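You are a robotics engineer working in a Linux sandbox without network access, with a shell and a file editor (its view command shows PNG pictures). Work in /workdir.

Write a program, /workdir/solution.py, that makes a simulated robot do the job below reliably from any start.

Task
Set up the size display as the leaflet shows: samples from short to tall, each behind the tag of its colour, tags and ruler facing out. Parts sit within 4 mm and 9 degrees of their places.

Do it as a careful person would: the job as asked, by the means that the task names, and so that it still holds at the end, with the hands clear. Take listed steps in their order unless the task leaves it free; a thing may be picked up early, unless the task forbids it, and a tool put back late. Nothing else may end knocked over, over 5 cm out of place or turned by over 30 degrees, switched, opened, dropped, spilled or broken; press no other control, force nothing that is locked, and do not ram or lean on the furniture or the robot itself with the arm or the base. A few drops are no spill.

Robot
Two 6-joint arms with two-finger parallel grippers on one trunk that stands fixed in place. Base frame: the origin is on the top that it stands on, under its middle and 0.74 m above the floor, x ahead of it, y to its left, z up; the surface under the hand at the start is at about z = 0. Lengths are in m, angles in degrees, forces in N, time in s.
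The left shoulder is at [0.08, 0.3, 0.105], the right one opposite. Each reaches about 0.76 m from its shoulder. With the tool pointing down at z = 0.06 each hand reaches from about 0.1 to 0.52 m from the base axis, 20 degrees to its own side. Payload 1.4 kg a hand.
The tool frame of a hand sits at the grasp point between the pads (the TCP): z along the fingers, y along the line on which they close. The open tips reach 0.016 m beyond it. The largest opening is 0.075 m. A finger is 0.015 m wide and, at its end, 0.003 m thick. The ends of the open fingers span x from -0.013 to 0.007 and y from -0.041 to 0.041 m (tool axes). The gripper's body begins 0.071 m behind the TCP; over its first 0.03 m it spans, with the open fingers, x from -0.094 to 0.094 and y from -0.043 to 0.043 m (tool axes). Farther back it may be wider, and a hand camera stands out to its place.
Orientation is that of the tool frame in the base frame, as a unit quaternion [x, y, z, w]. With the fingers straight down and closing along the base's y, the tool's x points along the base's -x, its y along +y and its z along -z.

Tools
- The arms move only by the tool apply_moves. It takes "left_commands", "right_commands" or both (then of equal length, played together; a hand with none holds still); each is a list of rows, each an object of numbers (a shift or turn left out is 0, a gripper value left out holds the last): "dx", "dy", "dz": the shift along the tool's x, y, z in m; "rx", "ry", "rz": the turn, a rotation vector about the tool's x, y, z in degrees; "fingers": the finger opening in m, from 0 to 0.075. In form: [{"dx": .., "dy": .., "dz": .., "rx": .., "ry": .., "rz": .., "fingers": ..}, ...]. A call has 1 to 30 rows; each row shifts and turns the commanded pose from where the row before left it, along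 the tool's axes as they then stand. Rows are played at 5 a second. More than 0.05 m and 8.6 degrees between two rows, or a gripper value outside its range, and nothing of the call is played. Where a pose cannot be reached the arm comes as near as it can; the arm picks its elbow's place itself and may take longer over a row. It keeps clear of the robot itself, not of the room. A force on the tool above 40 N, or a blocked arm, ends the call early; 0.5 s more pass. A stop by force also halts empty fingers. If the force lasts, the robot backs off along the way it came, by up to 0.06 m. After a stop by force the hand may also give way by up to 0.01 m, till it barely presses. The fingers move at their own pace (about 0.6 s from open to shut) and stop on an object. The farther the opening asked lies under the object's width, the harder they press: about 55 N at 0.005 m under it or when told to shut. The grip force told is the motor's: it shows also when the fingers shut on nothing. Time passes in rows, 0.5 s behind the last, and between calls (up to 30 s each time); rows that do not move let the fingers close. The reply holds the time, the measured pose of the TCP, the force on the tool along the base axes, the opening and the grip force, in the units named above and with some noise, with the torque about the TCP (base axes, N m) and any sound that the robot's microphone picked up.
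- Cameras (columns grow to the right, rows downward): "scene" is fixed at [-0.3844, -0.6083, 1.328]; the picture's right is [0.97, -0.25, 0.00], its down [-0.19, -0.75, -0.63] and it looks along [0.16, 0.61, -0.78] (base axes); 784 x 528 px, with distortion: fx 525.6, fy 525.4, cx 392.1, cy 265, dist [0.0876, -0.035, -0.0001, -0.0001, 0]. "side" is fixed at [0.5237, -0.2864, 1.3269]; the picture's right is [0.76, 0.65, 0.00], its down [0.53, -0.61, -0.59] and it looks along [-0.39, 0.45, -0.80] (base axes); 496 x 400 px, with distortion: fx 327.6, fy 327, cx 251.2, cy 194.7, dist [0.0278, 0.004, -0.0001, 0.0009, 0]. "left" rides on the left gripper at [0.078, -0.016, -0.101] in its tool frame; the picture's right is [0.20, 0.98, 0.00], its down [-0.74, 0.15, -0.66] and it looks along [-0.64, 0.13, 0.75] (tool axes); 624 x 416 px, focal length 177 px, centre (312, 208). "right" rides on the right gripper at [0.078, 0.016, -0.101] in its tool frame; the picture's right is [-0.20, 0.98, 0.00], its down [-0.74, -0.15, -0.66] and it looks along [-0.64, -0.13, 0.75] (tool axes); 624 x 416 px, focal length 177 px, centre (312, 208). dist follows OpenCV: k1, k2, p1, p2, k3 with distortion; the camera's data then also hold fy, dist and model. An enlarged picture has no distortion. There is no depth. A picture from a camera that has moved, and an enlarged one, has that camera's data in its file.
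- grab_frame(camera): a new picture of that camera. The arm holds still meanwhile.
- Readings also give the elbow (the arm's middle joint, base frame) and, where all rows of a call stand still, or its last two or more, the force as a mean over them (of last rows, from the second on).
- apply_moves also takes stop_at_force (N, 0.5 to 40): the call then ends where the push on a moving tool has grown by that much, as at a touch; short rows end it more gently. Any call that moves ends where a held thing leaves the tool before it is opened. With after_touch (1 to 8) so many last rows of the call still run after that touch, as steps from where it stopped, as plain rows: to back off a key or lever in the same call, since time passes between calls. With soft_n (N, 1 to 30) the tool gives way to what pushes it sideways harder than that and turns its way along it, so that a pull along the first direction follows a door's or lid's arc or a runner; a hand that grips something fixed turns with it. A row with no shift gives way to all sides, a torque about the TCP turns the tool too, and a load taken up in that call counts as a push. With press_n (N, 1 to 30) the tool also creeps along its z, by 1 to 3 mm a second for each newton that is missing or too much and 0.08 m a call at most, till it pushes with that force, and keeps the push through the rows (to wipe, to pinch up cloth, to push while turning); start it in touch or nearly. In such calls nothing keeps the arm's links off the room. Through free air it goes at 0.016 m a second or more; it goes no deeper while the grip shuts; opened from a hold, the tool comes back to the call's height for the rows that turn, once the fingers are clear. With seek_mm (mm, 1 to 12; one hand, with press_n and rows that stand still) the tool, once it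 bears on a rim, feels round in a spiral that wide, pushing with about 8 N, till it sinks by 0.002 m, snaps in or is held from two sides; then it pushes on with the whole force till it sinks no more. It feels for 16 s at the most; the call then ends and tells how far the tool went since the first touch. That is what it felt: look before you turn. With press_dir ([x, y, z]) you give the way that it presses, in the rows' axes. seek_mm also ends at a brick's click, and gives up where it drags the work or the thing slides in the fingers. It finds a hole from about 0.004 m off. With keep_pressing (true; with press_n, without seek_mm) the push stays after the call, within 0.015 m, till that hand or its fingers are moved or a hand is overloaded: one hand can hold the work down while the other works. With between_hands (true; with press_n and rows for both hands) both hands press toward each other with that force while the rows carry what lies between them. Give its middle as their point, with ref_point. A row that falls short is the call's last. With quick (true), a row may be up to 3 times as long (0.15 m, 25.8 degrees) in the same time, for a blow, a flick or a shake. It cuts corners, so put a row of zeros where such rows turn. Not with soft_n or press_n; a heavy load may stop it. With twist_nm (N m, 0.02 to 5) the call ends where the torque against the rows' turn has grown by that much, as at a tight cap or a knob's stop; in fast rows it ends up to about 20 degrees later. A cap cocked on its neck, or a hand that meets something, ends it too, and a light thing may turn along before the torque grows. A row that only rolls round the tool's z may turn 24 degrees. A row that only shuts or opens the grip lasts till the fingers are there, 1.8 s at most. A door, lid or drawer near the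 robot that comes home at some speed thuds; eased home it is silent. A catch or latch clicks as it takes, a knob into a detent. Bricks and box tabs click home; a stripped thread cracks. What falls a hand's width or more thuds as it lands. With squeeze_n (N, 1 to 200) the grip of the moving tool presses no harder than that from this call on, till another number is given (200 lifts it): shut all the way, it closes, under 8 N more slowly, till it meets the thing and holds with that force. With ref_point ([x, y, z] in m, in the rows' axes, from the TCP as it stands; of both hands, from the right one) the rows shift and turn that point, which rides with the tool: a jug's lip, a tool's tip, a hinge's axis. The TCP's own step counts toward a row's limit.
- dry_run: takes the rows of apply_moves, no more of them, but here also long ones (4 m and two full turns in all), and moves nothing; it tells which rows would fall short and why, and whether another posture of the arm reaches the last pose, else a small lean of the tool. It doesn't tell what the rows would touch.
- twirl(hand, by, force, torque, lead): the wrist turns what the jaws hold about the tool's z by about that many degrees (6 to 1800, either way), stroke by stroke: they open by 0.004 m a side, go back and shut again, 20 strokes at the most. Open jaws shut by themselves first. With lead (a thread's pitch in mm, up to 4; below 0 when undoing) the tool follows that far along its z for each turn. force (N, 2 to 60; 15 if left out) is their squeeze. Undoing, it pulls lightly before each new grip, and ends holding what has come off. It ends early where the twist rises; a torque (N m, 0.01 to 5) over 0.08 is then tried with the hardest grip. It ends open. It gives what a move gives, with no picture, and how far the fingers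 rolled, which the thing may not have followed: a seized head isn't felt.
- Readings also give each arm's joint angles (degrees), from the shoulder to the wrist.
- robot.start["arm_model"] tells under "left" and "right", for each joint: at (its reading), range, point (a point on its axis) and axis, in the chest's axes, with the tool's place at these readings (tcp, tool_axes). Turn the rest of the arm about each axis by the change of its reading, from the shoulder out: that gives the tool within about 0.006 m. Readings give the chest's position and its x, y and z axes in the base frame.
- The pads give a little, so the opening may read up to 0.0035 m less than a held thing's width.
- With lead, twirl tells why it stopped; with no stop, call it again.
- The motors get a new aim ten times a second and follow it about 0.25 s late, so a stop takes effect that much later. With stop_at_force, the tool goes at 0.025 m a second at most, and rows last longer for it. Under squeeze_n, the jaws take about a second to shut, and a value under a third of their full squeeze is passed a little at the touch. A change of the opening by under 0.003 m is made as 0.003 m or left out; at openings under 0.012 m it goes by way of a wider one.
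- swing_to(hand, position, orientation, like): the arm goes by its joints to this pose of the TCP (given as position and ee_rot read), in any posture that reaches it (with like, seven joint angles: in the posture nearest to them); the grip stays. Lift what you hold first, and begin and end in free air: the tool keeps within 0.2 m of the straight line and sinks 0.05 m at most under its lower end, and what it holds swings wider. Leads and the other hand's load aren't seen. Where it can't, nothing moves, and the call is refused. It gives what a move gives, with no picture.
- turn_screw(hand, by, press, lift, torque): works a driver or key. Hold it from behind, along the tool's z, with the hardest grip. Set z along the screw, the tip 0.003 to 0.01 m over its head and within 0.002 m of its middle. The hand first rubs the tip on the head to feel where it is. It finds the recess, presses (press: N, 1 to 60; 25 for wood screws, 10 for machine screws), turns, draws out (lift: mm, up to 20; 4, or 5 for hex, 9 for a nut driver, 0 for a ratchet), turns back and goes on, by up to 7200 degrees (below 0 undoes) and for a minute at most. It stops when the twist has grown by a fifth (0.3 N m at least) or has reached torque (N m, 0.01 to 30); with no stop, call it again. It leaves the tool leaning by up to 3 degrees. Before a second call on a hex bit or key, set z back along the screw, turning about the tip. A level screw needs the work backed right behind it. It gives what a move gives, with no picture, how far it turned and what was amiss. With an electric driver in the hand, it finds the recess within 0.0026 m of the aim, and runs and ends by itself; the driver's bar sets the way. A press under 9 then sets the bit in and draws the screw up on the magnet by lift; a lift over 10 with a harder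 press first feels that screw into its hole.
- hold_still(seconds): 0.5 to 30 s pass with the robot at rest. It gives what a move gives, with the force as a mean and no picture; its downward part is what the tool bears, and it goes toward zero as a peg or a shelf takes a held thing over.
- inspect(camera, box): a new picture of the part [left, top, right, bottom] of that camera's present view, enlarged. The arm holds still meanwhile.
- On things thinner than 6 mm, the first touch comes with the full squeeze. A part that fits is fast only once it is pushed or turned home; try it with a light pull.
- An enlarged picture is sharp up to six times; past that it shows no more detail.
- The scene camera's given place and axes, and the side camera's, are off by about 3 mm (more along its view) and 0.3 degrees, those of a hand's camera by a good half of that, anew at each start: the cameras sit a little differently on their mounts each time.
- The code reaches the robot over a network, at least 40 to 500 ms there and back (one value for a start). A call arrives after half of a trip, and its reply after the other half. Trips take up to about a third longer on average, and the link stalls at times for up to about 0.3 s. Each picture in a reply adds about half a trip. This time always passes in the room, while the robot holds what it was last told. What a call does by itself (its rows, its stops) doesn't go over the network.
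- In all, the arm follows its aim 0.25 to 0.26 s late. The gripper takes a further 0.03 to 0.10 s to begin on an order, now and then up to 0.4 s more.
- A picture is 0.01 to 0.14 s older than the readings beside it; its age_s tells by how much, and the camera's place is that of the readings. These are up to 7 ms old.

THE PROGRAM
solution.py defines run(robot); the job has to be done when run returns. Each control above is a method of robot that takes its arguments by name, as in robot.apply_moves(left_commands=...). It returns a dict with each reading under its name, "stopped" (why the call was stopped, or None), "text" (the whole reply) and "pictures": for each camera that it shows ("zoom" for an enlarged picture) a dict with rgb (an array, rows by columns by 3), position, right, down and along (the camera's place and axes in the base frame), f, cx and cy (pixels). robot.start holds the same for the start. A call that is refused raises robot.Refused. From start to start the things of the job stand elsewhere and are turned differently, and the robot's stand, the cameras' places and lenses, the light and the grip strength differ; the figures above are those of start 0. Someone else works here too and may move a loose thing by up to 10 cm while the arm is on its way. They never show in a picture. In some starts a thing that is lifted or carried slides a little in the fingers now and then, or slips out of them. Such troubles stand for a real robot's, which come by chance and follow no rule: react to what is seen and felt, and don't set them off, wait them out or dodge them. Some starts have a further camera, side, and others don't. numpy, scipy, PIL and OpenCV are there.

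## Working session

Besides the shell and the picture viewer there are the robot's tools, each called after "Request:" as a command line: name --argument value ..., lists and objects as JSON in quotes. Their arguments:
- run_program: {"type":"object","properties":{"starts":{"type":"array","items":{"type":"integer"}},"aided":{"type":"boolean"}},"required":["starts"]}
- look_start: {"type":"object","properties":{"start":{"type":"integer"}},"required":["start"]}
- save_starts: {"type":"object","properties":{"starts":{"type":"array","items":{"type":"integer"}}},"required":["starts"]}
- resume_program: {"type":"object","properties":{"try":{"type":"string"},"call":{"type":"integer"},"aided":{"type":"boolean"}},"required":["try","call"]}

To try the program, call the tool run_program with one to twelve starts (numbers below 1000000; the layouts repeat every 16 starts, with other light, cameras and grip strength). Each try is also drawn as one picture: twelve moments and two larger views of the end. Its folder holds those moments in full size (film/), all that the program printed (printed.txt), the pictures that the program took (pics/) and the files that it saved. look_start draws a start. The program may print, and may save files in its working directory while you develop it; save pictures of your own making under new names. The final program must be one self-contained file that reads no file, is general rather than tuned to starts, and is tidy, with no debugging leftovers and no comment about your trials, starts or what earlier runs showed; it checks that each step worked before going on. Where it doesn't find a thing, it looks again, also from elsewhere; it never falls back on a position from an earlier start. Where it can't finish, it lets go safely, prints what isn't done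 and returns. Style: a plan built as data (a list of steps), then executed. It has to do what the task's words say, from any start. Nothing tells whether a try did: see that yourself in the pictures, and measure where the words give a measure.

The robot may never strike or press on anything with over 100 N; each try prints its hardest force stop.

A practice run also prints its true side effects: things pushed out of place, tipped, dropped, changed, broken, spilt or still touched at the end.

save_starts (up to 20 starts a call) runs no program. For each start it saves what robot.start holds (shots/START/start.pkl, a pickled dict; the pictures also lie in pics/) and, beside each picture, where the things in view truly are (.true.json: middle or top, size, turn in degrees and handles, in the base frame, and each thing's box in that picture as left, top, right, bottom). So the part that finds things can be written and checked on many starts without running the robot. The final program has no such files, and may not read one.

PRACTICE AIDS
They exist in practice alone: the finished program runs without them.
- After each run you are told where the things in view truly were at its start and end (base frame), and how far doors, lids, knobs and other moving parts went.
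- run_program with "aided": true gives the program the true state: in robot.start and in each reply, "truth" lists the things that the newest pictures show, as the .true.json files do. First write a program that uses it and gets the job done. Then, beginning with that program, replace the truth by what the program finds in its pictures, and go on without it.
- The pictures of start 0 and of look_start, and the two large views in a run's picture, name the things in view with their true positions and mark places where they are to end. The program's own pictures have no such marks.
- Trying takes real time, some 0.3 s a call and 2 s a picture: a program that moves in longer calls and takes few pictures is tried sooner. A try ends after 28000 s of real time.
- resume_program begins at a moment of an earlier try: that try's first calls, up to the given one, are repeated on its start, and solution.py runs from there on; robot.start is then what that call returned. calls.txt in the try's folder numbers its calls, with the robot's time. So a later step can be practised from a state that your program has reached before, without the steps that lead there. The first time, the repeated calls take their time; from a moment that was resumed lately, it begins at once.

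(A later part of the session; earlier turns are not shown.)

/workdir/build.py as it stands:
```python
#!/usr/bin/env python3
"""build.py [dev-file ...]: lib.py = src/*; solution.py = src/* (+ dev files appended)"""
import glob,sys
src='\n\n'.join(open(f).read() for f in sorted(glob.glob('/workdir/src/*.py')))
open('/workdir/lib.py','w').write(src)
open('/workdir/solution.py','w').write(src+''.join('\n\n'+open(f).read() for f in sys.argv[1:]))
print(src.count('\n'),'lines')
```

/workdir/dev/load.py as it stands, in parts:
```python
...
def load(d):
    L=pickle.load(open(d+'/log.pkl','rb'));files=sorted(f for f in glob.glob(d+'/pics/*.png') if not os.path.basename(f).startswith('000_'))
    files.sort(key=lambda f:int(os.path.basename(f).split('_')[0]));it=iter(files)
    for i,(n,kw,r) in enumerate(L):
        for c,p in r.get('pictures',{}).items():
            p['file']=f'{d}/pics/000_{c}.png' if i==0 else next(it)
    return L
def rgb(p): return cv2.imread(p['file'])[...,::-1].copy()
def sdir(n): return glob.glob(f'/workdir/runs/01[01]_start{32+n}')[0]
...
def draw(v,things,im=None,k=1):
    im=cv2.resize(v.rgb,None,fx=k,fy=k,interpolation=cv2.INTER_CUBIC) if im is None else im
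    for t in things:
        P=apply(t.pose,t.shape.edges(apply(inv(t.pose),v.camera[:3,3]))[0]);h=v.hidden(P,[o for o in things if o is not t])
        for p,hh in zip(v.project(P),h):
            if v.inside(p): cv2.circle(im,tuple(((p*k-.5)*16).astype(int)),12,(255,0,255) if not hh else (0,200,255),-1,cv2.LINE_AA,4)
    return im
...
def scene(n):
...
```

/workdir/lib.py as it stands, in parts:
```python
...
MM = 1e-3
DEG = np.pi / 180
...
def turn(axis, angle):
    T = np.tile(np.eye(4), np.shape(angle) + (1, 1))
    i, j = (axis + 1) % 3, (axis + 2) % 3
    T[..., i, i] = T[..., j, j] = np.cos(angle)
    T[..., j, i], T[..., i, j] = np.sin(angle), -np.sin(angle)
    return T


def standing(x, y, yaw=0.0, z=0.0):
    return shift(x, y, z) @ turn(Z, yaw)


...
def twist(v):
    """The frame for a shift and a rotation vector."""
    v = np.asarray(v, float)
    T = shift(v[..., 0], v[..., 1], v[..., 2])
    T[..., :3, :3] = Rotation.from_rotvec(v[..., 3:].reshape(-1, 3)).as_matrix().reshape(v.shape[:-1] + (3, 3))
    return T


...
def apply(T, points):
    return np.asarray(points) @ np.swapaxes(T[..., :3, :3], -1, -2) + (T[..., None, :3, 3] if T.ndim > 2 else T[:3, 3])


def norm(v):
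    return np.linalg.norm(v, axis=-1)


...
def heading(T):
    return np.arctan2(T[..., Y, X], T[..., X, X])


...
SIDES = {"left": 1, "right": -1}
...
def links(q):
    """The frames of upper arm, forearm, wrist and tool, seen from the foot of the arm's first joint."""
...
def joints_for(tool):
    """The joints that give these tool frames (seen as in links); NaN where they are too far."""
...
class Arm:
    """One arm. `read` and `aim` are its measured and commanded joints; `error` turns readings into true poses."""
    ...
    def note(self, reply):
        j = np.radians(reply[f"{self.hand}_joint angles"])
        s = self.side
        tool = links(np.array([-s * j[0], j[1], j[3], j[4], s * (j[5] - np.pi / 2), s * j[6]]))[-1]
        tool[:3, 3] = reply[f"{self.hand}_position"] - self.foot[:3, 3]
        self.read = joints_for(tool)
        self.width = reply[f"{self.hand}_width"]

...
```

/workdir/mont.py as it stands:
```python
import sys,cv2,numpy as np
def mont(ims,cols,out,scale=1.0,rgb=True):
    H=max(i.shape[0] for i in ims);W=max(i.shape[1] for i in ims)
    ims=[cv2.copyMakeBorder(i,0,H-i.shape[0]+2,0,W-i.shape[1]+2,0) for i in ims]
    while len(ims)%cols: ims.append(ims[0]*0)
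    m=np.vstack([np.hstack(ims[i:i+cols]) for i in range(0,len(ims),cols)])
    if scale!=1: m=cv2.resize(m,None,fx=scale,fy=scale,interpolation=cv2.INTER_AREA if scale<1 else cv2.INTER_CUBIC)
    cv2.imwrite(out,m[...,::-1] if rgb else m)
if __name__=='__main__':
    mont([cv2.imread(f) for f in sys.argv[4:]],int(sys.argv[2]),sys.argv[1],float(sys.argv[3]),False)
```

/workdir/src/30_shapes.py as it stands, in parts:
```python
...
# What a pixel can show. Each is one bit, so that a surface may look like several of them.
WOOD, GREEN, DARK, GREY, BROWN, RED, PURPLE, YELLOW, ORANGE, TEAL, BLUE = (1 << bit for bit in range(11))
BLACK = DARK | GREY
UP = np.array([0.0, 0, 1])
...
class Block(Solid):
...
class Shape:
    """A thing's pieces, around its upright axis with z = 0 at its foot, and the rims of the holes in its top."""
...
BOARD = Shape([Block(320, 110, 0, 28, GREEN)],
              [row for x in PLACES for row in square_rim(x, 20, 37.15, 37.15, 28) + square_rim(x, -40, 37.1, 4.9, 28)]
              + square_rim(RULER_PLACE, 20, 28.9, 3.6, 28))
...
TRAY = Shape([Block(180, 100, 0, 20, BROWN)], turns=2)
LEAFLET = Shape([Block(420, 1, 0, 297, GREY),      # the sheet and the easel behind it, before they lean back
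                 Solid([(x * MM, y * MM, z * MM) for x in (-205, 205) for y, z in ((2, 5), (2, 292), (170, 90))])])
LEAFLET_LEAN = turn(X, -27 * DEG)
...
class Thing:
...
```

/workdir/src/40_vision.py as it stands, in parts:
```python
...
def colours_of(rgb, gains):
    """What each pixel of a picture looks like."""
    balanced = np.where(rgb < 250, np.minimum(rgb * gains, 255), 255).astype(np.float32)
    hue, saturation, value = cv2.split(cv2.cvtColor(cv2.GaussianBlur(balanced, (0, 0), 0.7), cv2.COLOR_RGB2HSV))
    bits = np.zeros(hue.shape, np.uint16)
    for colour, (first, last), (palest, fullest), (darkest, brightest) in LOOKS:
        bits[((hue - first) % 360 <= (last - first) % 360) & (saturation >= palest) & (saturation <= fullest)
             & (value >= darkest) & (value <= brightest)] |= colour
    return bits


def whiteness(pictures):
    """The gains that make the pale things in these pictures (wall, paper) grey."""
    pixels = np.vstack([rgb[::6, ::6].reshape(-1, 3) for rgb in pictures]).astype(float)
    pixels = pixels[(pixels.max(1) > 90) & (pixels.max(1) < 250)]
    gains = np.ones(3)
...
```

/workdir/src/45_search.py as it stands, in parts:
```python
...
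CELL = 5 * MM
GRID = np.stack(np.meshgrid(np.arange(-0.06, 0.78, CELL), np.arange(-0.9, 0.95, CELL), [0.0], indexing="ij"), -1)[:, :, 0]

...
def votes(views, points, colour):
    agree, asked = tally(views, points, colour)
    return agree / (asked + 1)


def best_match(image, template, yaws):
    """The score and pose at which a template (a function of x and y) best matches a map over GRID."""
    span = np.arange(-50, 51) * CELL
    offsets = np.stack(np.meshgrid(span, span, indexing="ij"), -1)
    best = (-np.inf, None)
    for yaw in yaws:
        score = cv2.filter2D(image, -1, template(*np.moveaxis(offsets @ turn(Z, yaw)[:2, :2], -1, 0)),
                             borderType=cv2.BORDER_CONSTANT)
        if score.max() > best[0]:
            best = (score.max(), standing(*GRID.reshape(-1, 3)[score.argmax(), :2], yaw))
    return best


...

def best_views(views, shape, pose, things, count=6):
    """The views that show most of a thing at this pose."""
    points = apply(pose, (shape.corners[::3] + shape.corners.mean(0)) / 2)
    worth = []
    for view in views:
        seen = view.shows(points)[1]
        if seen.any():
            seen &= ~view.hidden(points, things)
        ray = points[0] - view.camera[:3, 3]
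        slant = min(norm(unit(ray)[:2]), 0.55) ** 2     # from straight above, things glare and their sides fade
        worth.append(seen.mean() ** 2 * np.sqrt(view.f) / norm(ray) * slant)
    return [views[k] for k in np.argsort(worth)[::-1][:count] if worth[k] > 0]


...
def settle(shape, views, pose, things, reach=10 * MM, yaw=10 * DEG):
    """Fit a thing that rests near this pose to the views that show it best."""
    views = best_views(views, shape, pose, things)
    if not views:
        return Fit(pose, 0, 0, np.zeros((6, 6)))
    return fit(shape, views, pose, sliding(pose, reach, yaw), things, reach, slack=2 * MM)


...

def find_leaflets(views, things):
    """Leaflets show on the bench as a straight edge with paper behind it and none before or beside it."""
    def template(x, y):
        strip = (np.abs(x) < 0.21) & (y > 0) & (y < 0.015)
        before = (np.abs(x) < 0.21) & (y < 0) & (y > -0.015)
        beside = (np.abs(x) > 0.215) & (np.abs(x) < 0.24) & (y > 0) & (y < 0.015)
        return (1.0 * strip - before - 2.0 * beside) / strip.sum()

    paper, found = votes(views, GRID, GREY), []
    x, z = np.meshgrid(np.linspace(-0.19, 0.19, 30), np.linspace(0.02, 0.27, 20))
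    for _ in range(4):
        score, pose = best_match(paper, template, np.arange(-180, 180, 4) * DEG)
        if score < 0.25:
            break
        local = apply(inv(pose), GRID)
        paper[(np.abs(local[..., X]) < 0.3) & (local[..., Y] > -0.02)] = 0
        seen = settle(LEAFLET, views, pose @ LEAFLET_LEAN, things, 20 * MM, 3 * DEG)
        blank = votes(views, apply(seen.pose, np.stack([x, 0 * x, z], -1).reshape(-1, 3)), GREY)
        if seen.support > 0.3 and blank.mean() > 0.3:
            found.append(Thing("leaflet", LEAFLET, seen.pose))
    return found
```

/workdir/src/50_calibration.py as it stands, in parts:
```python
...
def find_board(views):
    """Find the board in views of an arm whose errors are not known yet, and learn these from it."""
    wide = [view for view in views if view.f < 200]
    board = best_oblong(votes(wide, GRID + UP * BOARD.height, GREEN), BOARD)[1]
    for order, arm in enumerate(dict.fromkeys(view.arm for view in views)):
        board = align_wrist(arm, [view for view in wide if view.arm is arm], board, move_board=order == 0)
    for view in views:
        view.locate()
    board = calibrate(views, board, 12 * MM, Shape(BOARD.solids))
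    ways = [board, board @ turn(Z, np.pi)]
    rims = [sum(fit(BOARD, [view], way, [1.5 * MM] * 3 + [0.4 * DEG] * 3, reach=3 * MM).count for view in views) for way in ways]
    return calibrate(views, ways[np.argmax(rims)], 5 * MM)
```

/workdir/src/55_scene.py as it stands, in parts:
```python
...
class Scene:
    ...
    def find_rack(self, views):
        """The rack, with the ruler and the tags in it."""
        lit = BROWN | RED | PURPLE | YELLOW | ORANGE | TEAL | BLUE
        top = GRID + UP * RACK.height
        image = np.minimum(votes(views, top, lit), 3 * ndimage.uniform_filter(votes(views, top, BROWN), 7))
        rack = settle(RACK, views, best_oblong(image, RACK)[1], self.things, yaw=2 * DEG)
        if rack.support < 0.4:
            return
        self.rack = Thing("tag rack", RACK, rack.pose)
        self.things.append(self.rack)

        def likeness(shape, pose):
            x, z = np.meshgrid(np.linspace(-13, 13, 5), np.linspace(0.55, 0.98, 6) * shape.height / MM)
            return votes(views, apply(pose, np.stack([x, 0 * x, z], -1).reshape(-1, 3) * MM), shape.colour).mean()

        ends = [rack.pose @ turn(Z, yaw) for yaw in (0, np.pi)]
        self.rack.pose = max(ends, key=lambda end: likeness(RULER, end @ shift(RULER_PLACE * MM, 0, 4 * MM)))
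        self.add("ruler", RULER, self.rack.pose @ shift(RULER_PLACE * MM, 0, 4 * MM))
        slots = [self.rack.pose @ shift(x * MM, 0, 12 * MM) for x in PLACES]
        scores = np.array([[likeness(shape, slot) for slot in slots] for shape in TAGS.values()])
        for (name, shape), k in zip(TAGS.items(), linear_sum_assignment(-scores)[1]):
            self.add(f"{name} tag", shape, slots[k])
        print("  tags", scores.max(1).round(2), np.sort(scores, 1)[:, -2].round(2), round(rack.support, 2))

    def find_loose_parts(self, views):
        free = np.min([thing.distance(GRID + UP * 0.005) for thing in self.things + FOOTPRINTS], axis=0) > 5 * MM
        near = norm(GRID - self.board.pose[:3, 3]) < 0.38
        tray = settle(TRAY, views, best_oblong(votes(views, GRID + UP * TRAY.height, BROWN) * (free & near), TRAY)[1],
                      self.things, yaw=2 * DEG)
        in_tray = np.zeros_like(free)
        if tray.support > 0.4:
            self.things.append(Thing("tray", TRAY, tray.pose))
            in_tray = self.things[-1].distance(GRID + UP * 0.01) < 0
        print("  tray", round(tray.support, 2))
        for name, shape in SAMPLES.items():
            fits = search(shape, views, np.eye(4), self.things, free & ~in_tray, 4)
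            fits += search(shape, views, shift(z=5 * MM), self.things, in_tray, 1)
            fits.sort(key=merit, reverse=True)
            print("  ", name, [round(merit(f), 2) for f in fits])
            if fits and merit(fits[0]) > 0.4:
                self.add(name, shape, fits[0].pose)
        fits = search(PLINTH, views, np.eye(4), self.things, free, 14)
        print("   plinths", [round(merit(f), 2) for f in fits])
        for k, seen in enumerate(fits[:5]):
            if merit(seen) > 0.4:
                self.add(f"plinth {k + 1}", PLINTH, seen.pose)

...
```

View /workdir/tmp/a.png

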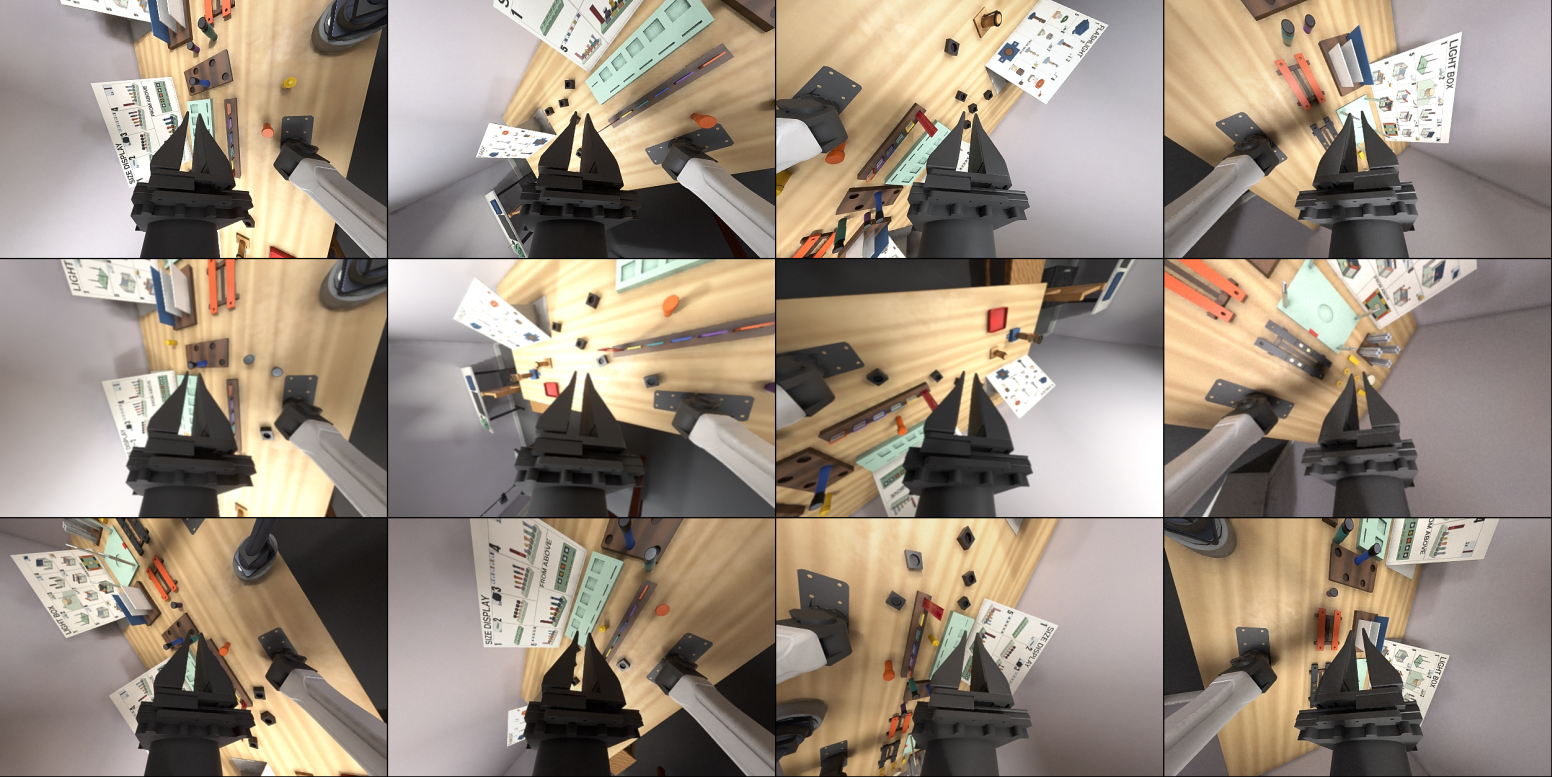

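```bash
cd /workdir; export OMP_NUM_THREADS=1; python3 - <<'E'
import re
p='src/30_shapes.py';s=open(p).read()
s=s.replace("WOOD, GREEN, DARK, GREY, BROWN, RED, PURPLE, YELLOW, ORANGE, TEAL, BLUE = (1 << bit for bit in range(11))","WOOD, GREEN, DARK, GREY, BROWN, RED, PURPLE, YELLOW, ORANGE, TEAL, BLUE, PRINT = (1 << bit for bit in range(12))")
s=s.replace("LEAFLET = Shape([Block(420, 1, 0, 297, GREY), ","LEAFLET = Shape([Block(420, 1, 0, 297, PRINT),")
open(p,'w').write(s)
p='src/40_vision.py';s=open(p).read()
s=s.replace("""             & (value >= darkest) & (value <= brightest)] |= colour
    return bits
""","""             & (value >= darkest) & (value <= brightest)] |= colour
    pen = np.ones((11, 11), np.uint8)
    pale = ((saturation < 0.15) & (value > 110)).astype(np.uint8)
    sheet = cv2.morphologyEx(cv2.morphologyEx(pale, cv2.MORPH_CLOSE, pen), cv2.MORPH_OPEN, pen) > 0
    ink = sheet & (cv2.morphologyEx(value, cv2.MORPH_BLACKHAT, pen) > 0.1 * value)
    printed = sheet & (cv2.blur(ink.astype(np.float32), (25, 25)) > 0.02)
    return np.where(printed, bits & ~np.uint16(WOOD) | PRINT, bits)
""")
open(p,'w').write(s)
p='src/45_search.py';s=open(p).read()
a=s.index('def best_match');b=s.index('def best_views')
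s=s[:a]+'''def matches(maps, template, yaws):
    """How well a template (a function of x and y, with a layer for each map) matches at each cell and yaw."""
    span = np.arange(-60, 61) * CELL
    offsets = np.stack(np.meshgrid(span, span, indexing="ij"), -1)
    return np.stack([sum(cv2.filter2D(image.astype(np.float32), -1, layer, borderType=cv2.BORDER_CONSTANT) for image, layer
                         in zip(maps, template(*np.moveaxis(offsets @ turn(Z, yaw)[:2, :2], -1, 0)))) for yaw in yaws], -1)


def best_match(scores, yaws):
    i, j, k = np.unravel_index(scores.argmax(), scores.shape)
    return standing(*GRID[i, j, :2], yaws[k])


def best_oblong(image, shape):
    """Where the top of a block covers most of a map over GRID, with least of it around."""
    def template(x, y):
        beyond = np.maximum(np.abs(x) - shape.solids[0].half[X], np.abs(y) - shape.solids[0].half[Y])
        inner, ring = beyond < 0, (beyond >= 0) & (beyond < 0.025)
        return [inner / inner.sum() - 0.6 * ring / ring.sum()]

    yaws = np.arange(0, 180, 3) * DEG
    return best_match(matches([image], template, yaws), yaws)


'''+s[b:]
a=s.index('def find_leaflets')
s=s[:a]+'''def find_leaflets(views, things):
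    """A leaflet is a leaning sheet of print with none beside, above or below it."""
    heights = np.array([-0.03, 0.03, 0.09, 0.15, 0.21, 0.26, 0.33])      # along the sheet
    levels = apply(LEAFLET_LEAN, UP * heights[:, None])

    def template(x, y):
        for height, (_, back, _) in zip(heights, levels):
            line = np.abs(y - back) < CELL
            sheet, beside = line & (np.abs(x) < 0.2), line & (np.abs(x) > 0.22) & (np.abs(x) < 0.27)
            yield (sheet / sheet.sum() - 0.7 * beside / beside.sum()) / 5 if 0 < height < 0.297 else -0.3 * sheet / sheet.sum()

    yaws, found = np.arange(-180, 180, 5) * DEG, []
    scores = matches([votes(views, GRID + UP * z, PRINT) for z in levels[:, Z]], template, yaws)
    while scores.max() > 0.2:
        pose = best_match(scores, yaws)
        top = scores.max()
        scores[norm(GRID - pose[:3, 3]) < 0.35] = 0
        seen = settle(LEAFLET, views, pose @ LEAFLET_LEAN, things, 25 * MM, 4 * DEG)
        print("   leaflet", round(top, 2), round(seen.support, 2), seen.count, (pose[:2, 3] / MM).round(), round(heading(pose) / DEG), (seen.pose[:2, 3] / MM).round(), round(heading(seen.pose) / DEG))
        found.append(Thing("leaflet", LEAFLET, seen.pose))
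    return found
'''
open(p,'w').write(s)
for p in ('src/50_calibration.py','src/55_scene.py'):
    s=open(p).read();s=s.replace(', BOARD)[1]',', BOARD)').replace('RACK)[1]','RACK)').replace('TRAY)[1]','TRAY)');open(p,'w').write(s)
E
python3 build.py; cd dev; cat > t_leaf.py <<'E'
from load import *
import time
ims=[]
for n in map(int,sys.argv[1:]):
    arms,V,th=scene(n);W=[v for v in V if v.f<200];t0=time.time();print('L',n);F=find_leaflets(W,th[:1])
    pickle.dump([f.pose for f in F],open(f'/workdir/tmp/leaf{n}.pkl','wb'))
    for k in (2,9,18):
        im=W[k].rgb.copy();m=W[k].colours&PRINT>0;im[m]=im[m]*[.7,1,.7]
        ims.append(draw(W[k],F,im))
print(round(time.time()-t0));mont(ims,6,f'/workdir/tmp/leaf_{sys.argv[1]}.png',.45)
E
(python3 t_leaf.py 0 1 2 3 4 5 6 7 > ../tmp/o1 2>&1 &  python3 t_leaf.py 8 9 10 11 12 13 14 15 > ../tmp/o2 2>&1; wait); cat ../tmp/o1 ../tmp/o2
```

```text
848 lines
L 0
   leaflet 0.76 0.64 294 [490. 170.] -85 [489. 178.] -90
   leaflet 0.64 0.57 275 [ 495. -495.] -100 [ 491. -525.] -91
   leaflet 0.6 0.37 171 [285. 755.] -95 [294. 779.] -95
   leaflet 0.51 0.32 107 [ 775. -705.] 90 [ 760. -693.] 89
   leaflet 0.42 0.29 65 [765. 390.] 120 [748. 388.] 120
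   leaflet 0.27 0.1 24 [755. -60.] 60 [748. -58.] 63
L 1
   leaflet 0.75 0.68 294 [490. 115.] -85 [488. 124.] -91
   leaflet 0.68 0.66 300 [ 470. -575.] -90 [ 485. -585.] -91
   leaflet 0.64 0.49 221 [295. 750.] -95 [308. 731.] -91
   leaflet 0.53 0.22 54 [ 775. -750.] 65 [ 755. -739.] 67
   leaflet 0.4 0.25 52 [770. 330.] 120 [761. 313.] 120
   leaflet 0.33 0.11 26 [770. -95.] 60 [760. -89.] 62
   leaflet 0.24 0.2 51 [590. 940.] 155 [591. 947.] 155
L 2
   leaflet 0.77 0.65 299 [515. 185.] -85 [517. 196.] -90
   leaflet 0.63 0.58 290 [ 525. -495.] -100 [ 530. -531.] -91
   leaflet 0.61 0.4 183 [330. 755.] -95 [346. 772.] -93
   leaflet 0.42 0.24 53 [ 775. -740.] 60 [ 772. -729.] 61
   leaflet 0.38 0.27 62 [760. 435.] 120 [753. 424.] 118
   leaflet 0.23 0.1 24 [770. -55.] 60 [762. -49.] 61
   leaflet 0.22 0.18 47 [645. 910.] 145 [657. 912.] 143
L 3
   leaflet 0.68 0.66 293 [435. 210.] -85 [438. 223.] -91
   leaflet 0.64 0.61 286 [ 420. -470.] -95 [ 428. -487.] -90
   leaflet 0.49 0.3 120 [ 585. -780.] -25 [ 599. -788.] -25
   leaflet 0.49 0.42 165 [245. 795.] -110 [239. 792.] -111
   leaflet 0.44 0.32 72 [715. 430.] 130 [698. 427.] 129
   leaflet 0.38 0.29 74 [ 775. -485.] 95 [ 759. -494.] 93
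   leaflet 0.35 0.12 37 [775.  85.] 65 [764.  85.] 62
L 4
   leaflet 0.69 0.69 302 [470. 195.] -80 [486. 206.] -83
   leaflet 0.49 0.32 147 [310. 765.] -100 [316. 785.] -102
   leaflet 0.46 0.31 69 [755. 400.] 120 [747. 378.] 118
   leaflet 0.45 0.34 132 [ 640. -390.] -55 [ 626. -385.] -56
   leaflet 0.44 0.31 70 [ 770. -720.] 60 [ 761. -709.] 61
   leaflet 0.34 0.15 42 [775.  20.] 60 [767.  18.] 61
   leaflet 0.28 0.13 40 [ 390. -760.] -50 [ 391. -747.] -49
L 5
   leaflet 0.76 0.65 286 [450.  30.] -90 [452.  31.] -94
   leaflet 0.71 0.55 263 [ 480. -665.] -90 [ 493. -669.] -91
   leaflet 0.67 0.47 217 [295. 725.] -90 [298. 727.] -89
   leaflet 0.44 0.21 65 [ 740. -900.] 5 [ 729. -899.] 3
   leaflet 0.43 0.04 10 [ 775. -100.] 65 [752. -89.] 64
   leaflet 0.39 0.18 44 [740. 250.] 120 [729. 246.] 118
   leaflet 0.29 0.19 47 [570. 945.] 160 [573. 936.] 159
L 6
   leaflet 0.63 0.66 300 [535. 260.] -85 [548. 277.] -91
   leaflet 0.56 0.65 316 [ 540. -410.] -100 [ 537. -434.] -91
   leaflet 0.47 0.3 98 [380. 840.] -130 [378. 834.] -131
   leaflet 0.32 0.29 69 [ 775. -670.] 60 [ 777. -668.] 61
   leaflet 0.31 0.36 92 [775. 515.] 120 [780. 511.] 116
L 7
   leaflet 0.7 0.72 330 [520. 175.] -85 [532. 190.] -90
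   leaflet 0.62 0.63 319 [ 525. -500.] -100 [ 540. -526.] -94
   leaflet 0.6 0.42 188 [340. 750.] -95 [349. 761.] -92
   leaflet 0.42 0.25 58 [ 775. -745.] 60 [ 773. -731.] 64
   leaflet 0.37 0.26 59 [770. 420.] 120 [768. 418.] 118
   leaflet 0.25 0.04 10 [770. -70.] 60 [770. -71.] 63
4
L 8
   leaflet 0.63 0.73 245 [540. 365.] -85 [540. 381.] -93
   leaflet 0.43 0.37 180 [ 560. -185.] -160 [ 567. -180.] -160
   leaflet 0.4 0.15 52 [320. 885.] -135 [320. 889.] -135
   leaflet 0.4 0.27 89 [ 560. -570.] -5 [ 577. -570.] -3
   leaflet 0.32 0.34 77 [770. 630.] 120 [770. 627.] 118
L 9
   leaflet 0.58 0.74 339 [555. 295.] -80 [561. 321.] -90
   leaflet 0.47 0.27 125 [ 575. -305.] -120 [ 566. -311.] -118
   leaflet 0.44 0.26 85 [365. 850.] -130 [376. 865.] -129
   leaflet 0.31 0.26 63 [ 775. -595.] 60 [ 764. -583.] 62
   leaflet 0.28 0.36 93 [775. 570.] 120 [769. 561.] 120
L 10
   leaflet 0.65 0.68 312 [495. 365.] -85 [507. 382.] -91
   leaflet 0.62 0.69 307 [ 535. -365.] -100 [ 534. -390.] -92
   leaflet 0.46 0.31 113 [335. 815.] -120 [342. 822.] -121
   leaflet 0.43 0.29 64 [775. 580.] 115 [765. 576.] 113
   leaflet 0.35 0.26 59 [ 770. -625.] 60 [ 764. -624.] 60
   leaflet 0.26 0.06 18 [765. 140.] 60 [766. 132.] 59
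L 11
   leaflet 0.68 0.66 302 [545.   0.] -95 [546. -13.] -90
   leaflet 0.61 0.52 231 [ 590. -710.] -80 [ 579. -695.] -81
   leaflet 0.59 0.52 228 [340. 665.] -85 [335. 667.] -89
   leaflet 0.57 0.17 53 [560. 945.] -180 [557. 934.] -180
   leaflet 0.29 0.26 62 [ 775. -265.] 60 [ 768. -261.] 60
   leaflet 0.28 0.29 69 [770. 270.] 120 [765. 265.] 117
   leaflet 0.22 0.16 68 [ 350. -455.] -135 [ 350. -451.] -133
L 12
   leaflet 0.74 0.76 330 [430.  10.] -90 [438.  13.] -93
   leaflet 0.65 0.56 240 [310. 725.] -90 [312. 731.] -91
   leaflet 0.6 0.46 215 [ 560. -695.] -85 [ 550. -691.] -84
   leaflet 0.46 0.12 26 [ 750. -135.] 60 [ 742. -114.] 64
   leaflet 0.41 0.14 33 [740. 215.] 120 [728. 212.] 120
   leaflet 0.36 0.21 49 [585. 945.] 165 [586. 950.] 167
   leaflet 0.25 0.18 70 [ 210. -740.] -70 [ 200. -718.] -71
L 13
   leaflet 0.72 0.73 324 [475. 285.] -85 [486. 303.] -90
   leaflet 0.56 0.57 282 [ 535. -390.] -100 [ 542. -419.] -92
   leaflet 0.46 0.27 105 [305. 805.] -115 [318. 828.] -116
   leaflet 0.44 0.28 70 [775. 485.] 115 [758. 473.] 114
   leaflet 0.35 0.31 71 [ 770. -660.] 60 [ 770. -656.] 61
   leaflet 0.33 0.17 50 [770.  95.] 65 [751. 104.] 70
   leaflet 0.26 0.09 28 [ 400. -760.] -45 [ 405. -754.] -44
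L 14
   leaflet 0.65 0.75 345 [545. 270.] -80 [540. 285.] -89
   leaflet 0.52 0.35 155 [310. 770.] -100 [304. 729.] -98
   leaflet 0.44 0.44 187 [ 635. -385.] -60 [ 636. -390.] -59
   leaflet 0.32 0.35 84 [755. 550.] 125 [753. 540.] 122
   leaflet 0.31 0.33 82 [ 770. -715.] 60 [ 769. -704.] 63
L 15
   leaflet 0.68 0.75 335 [540. 260.] -85 [552. 275.] -91
   leaflet 0.64 0.67 319 [ 545. -405.] -100 [ 550. -436.] -91
   leaflet 0.49 0.41 188 [335. 770.] -100 [352. 780.] -97
   leaflet 0.35 0.3 69 [ 775. -670.] 60 [ 767. -656.] 61
   leaflet 0.31 0.3 72 [770. 525.] 120 [768. 516.] 118
4
```

View /workdir/tmp/leaf_8.png

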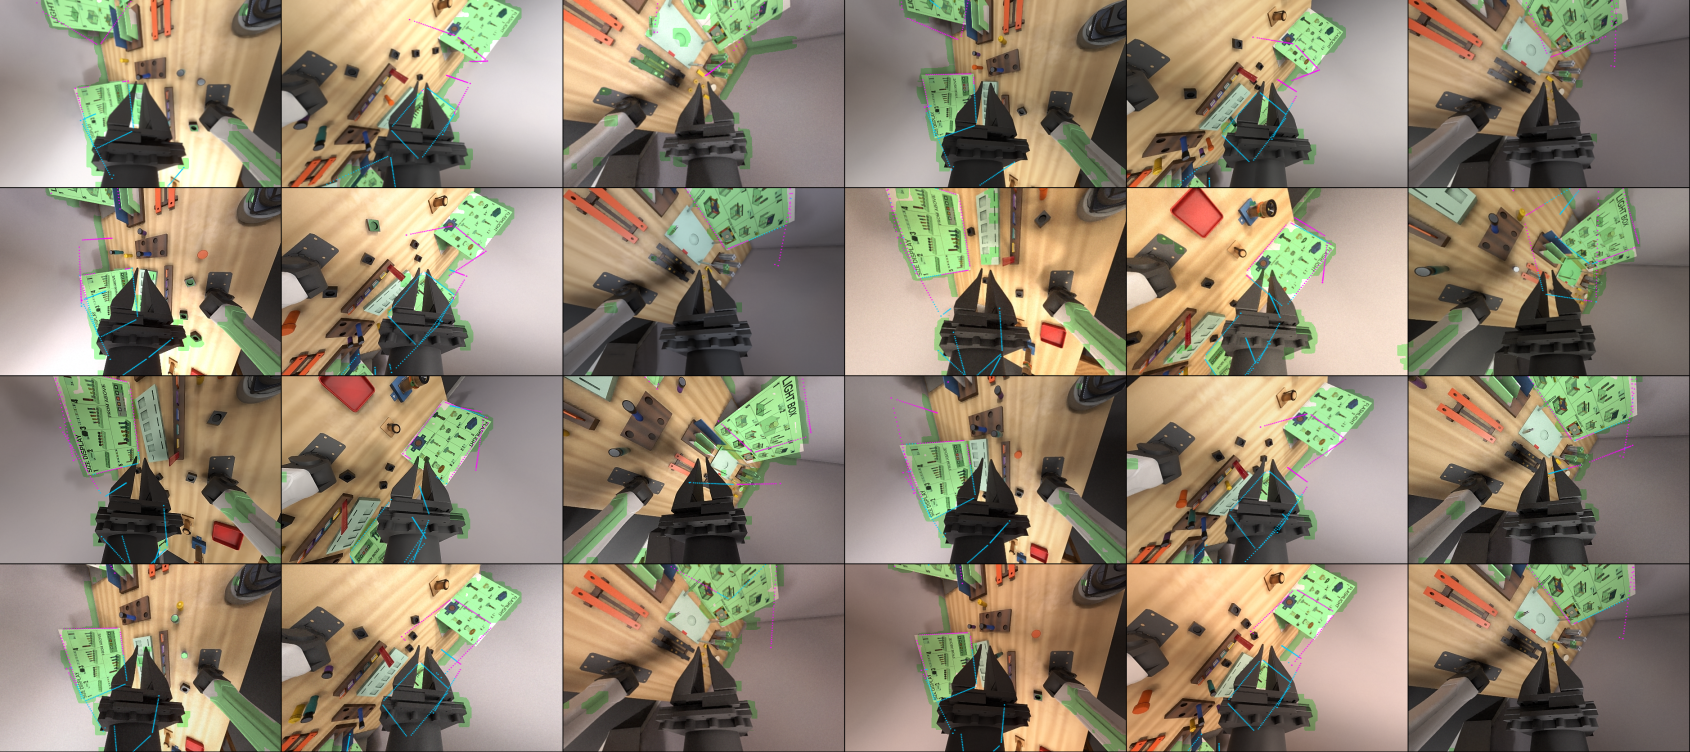

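```bash
cd /workdir; export OMP_NUM_THREADS=1; python3 - <<'E'
p='src/45_search.py';s=open(p).read()
s=s.replace("np.arange(-0.9, 0.95, CELL)","np.arange(-1.2, 1.2, CELL)")
s=s.replace("np.arange(-180, 180, 5) * DEG, []","np.arange(-150, -29, 3) * DEG, []")
s=s.replace("scores.max() > 0.2:","scores.max() > 0.35:")
s=s.replace("""        found.append(Thing("leaflet", LEAFLET, seen.pose))""","""        if seen.support > 0.4:
            found.append(Thing("leaflet", LEAFLET, seen.pose))""")
open(p,'w').write(s)
E
python3 build.py; cd dev; (python3 t_leaf.py 0 1 2 3 4 5 6 7 > ../tmp/o1 2>&1 &  python3 t_leaf.py 8 9 10 11 12 13 14 15 > ../tmp/o2 2>&1; wait); cat ../tmp/o1 ../tmp/o2 | sed 's/   leaflet//' | awk '{printf "%s%s", (/^L/?"\n":" |"), $0}' | sed 's/  */ /g'
```

```text
849 lines

L 0 | 0.76 0.64 294 [490. 165.] -84 [489. 178.] -90 | 0.63 0.56 271 [ 490. -490.] -102 [ 493. -518.] -93 | 0.57 0.53 245 [295. 865.] -87 [291. 873.] -92 | 0.43 0.16 68 [ 610. -820.] -33 [ 599. -811.] -34
L 1 | 0.75 0.68 294 [485. 120.] -87 [488. 124.] -91 | 0.68 0.66 302 [ 470. -575.] -90 [ 485. -585.] -91 | 0.6 0.53 246 [305. 820.] -87 [305. 813.] -89 | 0.43 0.38 132 [ 440. 1145.] -144 [ 487. 1173.] -147 | 0.37 0.17 55 [ 615. -895.] -30 [ 616. -891.] -31
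L 2 | 0.77 0.65 299 [520. 180.] -84 [517. 196.] -90 | 0.68 0.49 230 [345. 875.] -87 [347. 866.] -88 | 0.63 0.58 290 [ 525. -500.] -99 [ 530. -531.] -91 | 0.43 0.33 112 [ 500. 1190.] -150 [ 528. 1203.] -151
L 3 | 0.69 0.66 293 [430. 210.] -87 [438. 223.] -91 | 0.64 0.61 286 [ 420. -470.] -93 [ 428. -487.] -90 | 0.48 0.47 206 [250. 915.] -87 [249. 904.] -90 | 0.47 0.25 104 [ 575. -785.] -30 [ 597. -794.] -26
L 4 | 0.68 0.68 298 [470. 195.] -81 [485. 206.] -82 | 0.63 0.5 238 [355. 970.] -84 [353. 957.] -87 | 0.46 0.33 126 [ 635. -390.] -57 [ 628. -388.] -57
L 5 | 0.76 0.65 286 [450. 30.] -90 [452. 31.] -94 | 0.7 0.55 263 [ 480. -665.] -90 [ 493. -669.] -91 | 0.56 0.47 214 [295. 715.] -84 [297. 708.] -86 | 0.37 0.14 46 [ 430. 1110.] -144 [ 440. 1117.] -143
L 6 | 0.64 0.6 305 [375. 975.] -90 [376. 991.] -91 | 0.64 0.66 300 [535. 255.] -84 [548. 277.] -91 | 0.56 0.65 316 [ 540. -415.] -99 [ 537. -434.] -91
L 7 | 0.7 0.72 330 [520. 170.] -84 [532. 190.] -90 | 0.62 0.65 330 [ 540. -525.] -96 [ 544. -535.] -93 | 0.53 0.48 216 [355. 860.] -84 [359. 858.] -88 | 0.43 0.12 38 [ 480. 1190.] -150 [ 477. 1189.] -150 |3
L 8 | 0.64 0.73 245 [545. 365.] -84 [540. 380.] -93 | 0.49 0.42 202 [340. 995.] -87 [ 348. 1030.] -90 | 0.43 0.38 186 [ 570. -190.] -150 [ 567. -191.] -151 | 0.37 0.27 103 [ 590. -575.] -36 [ 587. -576.] -35
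L 9 | 0.64 0.57 287 [380. 985.] -90 [373. 991.] -88 | 0.59 0.74 339 [555. 300.] -81 [561. 321.] -90 | 0.47 0.28 131 [ 575. -305.] -120 [ 566. -311.] -118
L 10 | 0.69 0.52 262 [365. 985.] -93 [359. 987.] -91 | 0.65 0.68 312 [495. 365.] -87 [507. 382.] -91 | 0.62 0.69 306 [ 530. -365.] -99 [ 534. -390.] -92
L 11 | 0.69 0.67 303 [545. 5.] -96 [546. -13.] -90 | 0.6 0.52 228 [335. 660.] -84 [335. 667.] -89 | 0.42 0.65 301 [ 565. -705.] -96 [ 560. -724.] -89 | 0.39 0.2 65 [ 560. 1110.] -150 [ 558. 1092.] -149
L 12 | 0.74 0.76 330 [430. 10.] -90 [438. 13.] -93 | 0.59 0.57 256 [305. 725.] -87 [311. 731.] -91 | 0.45 0.57 275 [ 485. -650.] -102 [ 477. -670.] -93 | 0.45 0.39 138 [ 465. 1115.] -138 [ 465. 1092.] -137
L 13 | 0.71 0.71 254 [475. 290.] -87 [473. 309.] -94 | 0.63 0.45 232 [330. 975.] -87 [331. 969.] -88 | 0.55 0.62 299 [ 535. -395.] -99 [ 539. -426.] -90
L 14 | 0.65 0.74 342 [540. 270.] -81 [540. 285.] -89 | 0.64 0.63 320 [340. 970.] -84 [328. 969.] -89 | 0.44 0.46 195 [ 640. -385.] -57 [ 632. -380.] -58
L 15 | 0.68 0.75 335 [540. 260.] -84 [552. 275.] -91 | 0.66 0.64 312 [370. 975.] -90 [371. 980.] -90 | 0.64 0.62 292 [ 545. -415.] -96 [ 548. -437.] -90 |3
```

```bash
cd /workdir; export OMP_NUM_THREADS=1; sed -i 's/np.arange(-150, -29, 3) \* DEG, \[\]/np.arange(-120, -59, 3) * DEG, []/' src/45_search.py; python3 build.py; cd dev; cat > t_k.py <<'E'
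from load import *
def jac(q):
    T=links(q)[-1];D=links(q+1e-6*np.eye(6))[-1]
    return np.vstack([(D[:,:3,3]-T[:3,3]).T,Rotation.from_matrix(D[:,:3,:3]@T[:3,:3].T).as_rotvec().T])/1e-6
for n in (0,3,5,8,12):
    L=load(sdir(n))
    class R: start=L[0][2]
    arms={h:Arm(R,h) for h in SIDES};cmd={h:links(a.read)[-1] for h,a in arms.items()};D={h:[] for h in arms}
    for nm,kw,r in L[1:]:
        if nm=='apply_moves':
            for h,a in arms.items():
                for row in kw.get(h+'_commands',[]): cmd[h]=cmd[h]@twist([row.get(k,0)*u for k,u in zip(("dx","dy","dz","rx","ry","rz"),(1,1,1,DEG,DEG,DEG))])
                q0=a.read;a.note(r);a.aim=joints_for(cmd[h])
                if h+'_commands' in kw: D[h].append(np.r_[a.aim-a.read,jac(a.read).T@np.r_[r[h+'_ft_force'],r[h+'_wrist_torque']],a.read-q0])
    for h in D:
        A=np.array(D[h]);print(n,h,'K',np.array([(A[:,6+j]@A[:,j])/(A[:,j]@A[:,j]) for j in range(6)]).round(1),'lag',np.array([np.median(abs(A[abs(A[:,12+j])>.02,j])) for j in range(6)]).__truediv__(DEG).round(2))
print({k:v for k,v in L[1][2].items()})
E
python3 t_k.py; grep -n "" ../runs/010_start35/calls.txt | head -5; cat ../runs/010_start35/printed.txt | head -30
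```

```text
849 lines
0 left K [ -7.5  11.6 -47.8  26.7   5.1  -5.9] lag [0.15 0.21 0.68 0.64 0.3  0.4 ]
0 right K [ -9.2  -5.5 -31.2   5.    3.6  -0.1] lag [0.36 0.18 0.74 0.33 0.46 0.55]
3 left K [-11.1  14.8 -21.7   1.2   8.   -2.4] lag [0.17 0.16 0.16 0.61 0.26 0.16]
3 right K [-12.5 -22.1 -18.2  -8.4 -13.8   0.1] lag [0.35 0.2  0.08 0.23 0.21 0.22]
5 left K [ -6.4  27.4 -31.1   2.8  -0.7  -0.8] lag [0.63 0.17 0.35 0.4  0.36 0.33]
5 right K [ -5.4  33.9 -37.9  -5.7   0.1  -0.5] lag [0.29 0.15 0.48 0.4  0.57 0.23]
8 left K [ -0.8 -19.2 -22.4  -5.9   3.5  -1. ] lag [0.36 0.14 0.68 0.48 0.4  0.35]
8 right K [  1.6  11.7 -36.1 -15.6   1.9  -0.7] lag [0.46 0.19 0.35 0.35 0.63 0.29]
12 left K [ -2.1 -10.7 -19.1  -0.5  -1.4  -3.9] lag [0.32 0.2  0.48 0.22 0.4  0.26]
12 right K [ -8.1   6.6 -25.   -8.7  -5.   -0.7] lag [0.49 0.2  0.04 0.5  0.29 0.39]
{'stopped': None, 'clock': 5.0, 'left_position': [0.2329, 0.3001, 0.2879], 'left_ee_rot': [0.009, 0.951, 0.004, 0.31], 'left_ft_force': [0.4, 1.1, 1.9], 'left_wrist_torque': [0.0, -0.03, -0.01], 'left_width': 0.012, 'left_grasp_force': 0.0, 'left_joint angles': [0.6, -30.5, 0.0, 90.1, 84.3, 90.4, -0.7], 'left_elbow': [-0.0541, 0.3009, 0.333], 'right_position': [0.4006, -0.2945, 0.1195], 'right_ee_rot': [0.0, 1.0, 0.006, -0.006], 'right_ft_force': [-0.1, -0.7, 0.2], 'right_wrist_torque': [-0.01, 0.01, -0.02], 'right_width': 0.075, 'right_grasp_force': 0.1, 'right_joint angles': [0.5, 26.1, 0.0, 73.8, 80.8, 89.3, 0.5], 'right_elbow': [0.1959, -0.2988, 0.342], "left joints allow a turn about the tool's z of": [120.0, -140.0], 'chest position': [-0.0, -0.0001, 0.1051], 'chest axes': [[1.0, 0.0, 0.0], [0.0, 1.0, 0.0], [0.0, 0.0, 1.0]], 'truth': [{'name': 'display board', 'centre': [0.33, 0.052, 0.014], 'size': [0.32, 0.11, 0.028], 'yaw':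 -83.0, 'tilt': 0, 'foot_top_z': [0.0, 0.028]}, {'name': 'short ruler', 'centre': [0.209, 0.182, 0.087], 'size': [0.028, 0.003, 0.165], 'yaw': -90.0, 'tilt': 1, 'foot_top_z': [0.004, 0.169]}, {'name': 'plinth', 'centre': [0.458, 0.277, 0.014], 'size': [0.036, 0.036, 0.028], 'yaw': -162.0, 'tilt': 0, 'foot_top_z': [0.0, 0.028]}, {'name': 'key light', 'centre': [0.496, -0.254, 0.027], 'size': [0.026, 0.026, 0.054], 'yaw': 88.0, 'tilt': 0, 'foot_top_z': [0.0, 0.054]}, {'name': 'size tag', 'centre': [0.207, -0.027, 0.032], 'size': [0.036, 0.004, 0.04], 'yaw': -90.0, 'tilt': 0, 'foot_top_z': [0.012, 0.052]}, {'name': 'plinth', 'centre': [0.318, 0.31, 0.014], 'size': [0.036, 0.036, 0.028], 'yaw': -147.0, 'tilt': 0, 'foot_top_z': [0.0, 0.028]}, {'name': 'pill capsule', 'centre': [0.142, -0.065, 0.034], 'size': [0.024, 0.024, 0.068], 'yaw': 112.0, 'tilt': 0, 'foot_top_z': [0.0, 0.068]}, {'name': 'size tag', 'centre': [0.207, 0.132, 0.032], 'size': [0.036, 0.004, 0.04], 'yaw': -90.0, 'tilt': 0, 'foot_top_z': [0.012, 0.052]}, {'name': 'plinth', 'centre': [0.091, 0.067, 0.014], 'size': [0.036, 0.036, 0.028], 'yaw': 64.0, 'tilt': 0, 'foot_top_z': [0.0, 0.028]}, {'name': 'match case', 'centre': [0.087, -0.055, 0.042], 'size': [0.029, 0.029, 0.083], 'yaw': -2.0, 'tilt': 0, 'foot_top_z': [0.0, 0.083]}, {'name': 'size tag', 'centre': [0.207, -0.08, 0.032], 'size': [0.036, 0.004, 0.04], 'yaw': -90.0, 'tilt': 0, 'foot_top_z': [0.012, 0.052]}, {'name': 'plinth', 'centre': [0.156, 0.294, 0.014], 'size': [0.036, 0.036, 0.028], 'yaw': 72.0, 'tilt': 0, 'foot_top_z': [0.0, 0.028]}, {'name': 'monocular', 'centre': [0.173, -0.207, 0.05], 'size': [0.026, 0.026, 0.099], 'yaw': 13.0, 'tilt': 0, 'foot_top_z': [0.0, 0.099]}, {'name': 'size tag', 'centre': [0.207, 0.079, 0.032], 'size': [0.036, 0.004,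 0.04], 'yaw': -90.0, 'tilt': 0, 'foot_top_z': [0.012, 0.052]}, {'name': 'plinth', 'centre': [0.282, 0.415, 0.014], 'size': [0.036, 0.036, 0.028], 'yaw': 13.0, 'tilt': 0, 'foot_top_z': [0.0, 0.028]}, {'name': 'penlight', 'centre': [0.305, -0.195, 0.066], 'size': [0.024, 0.024, 0.122], 'yaw': -90.0, 'tilt': 0, 'foot_top_z': [0.005, 0.127]}], 'pictures': {}}
1:1 4.7 s apply_moves
2:2 8.3 s apply_moves
3:3 15.0 s apply_moves
4:4 15.9 s apply_moves
5:5 16.1 s grab_frame
```

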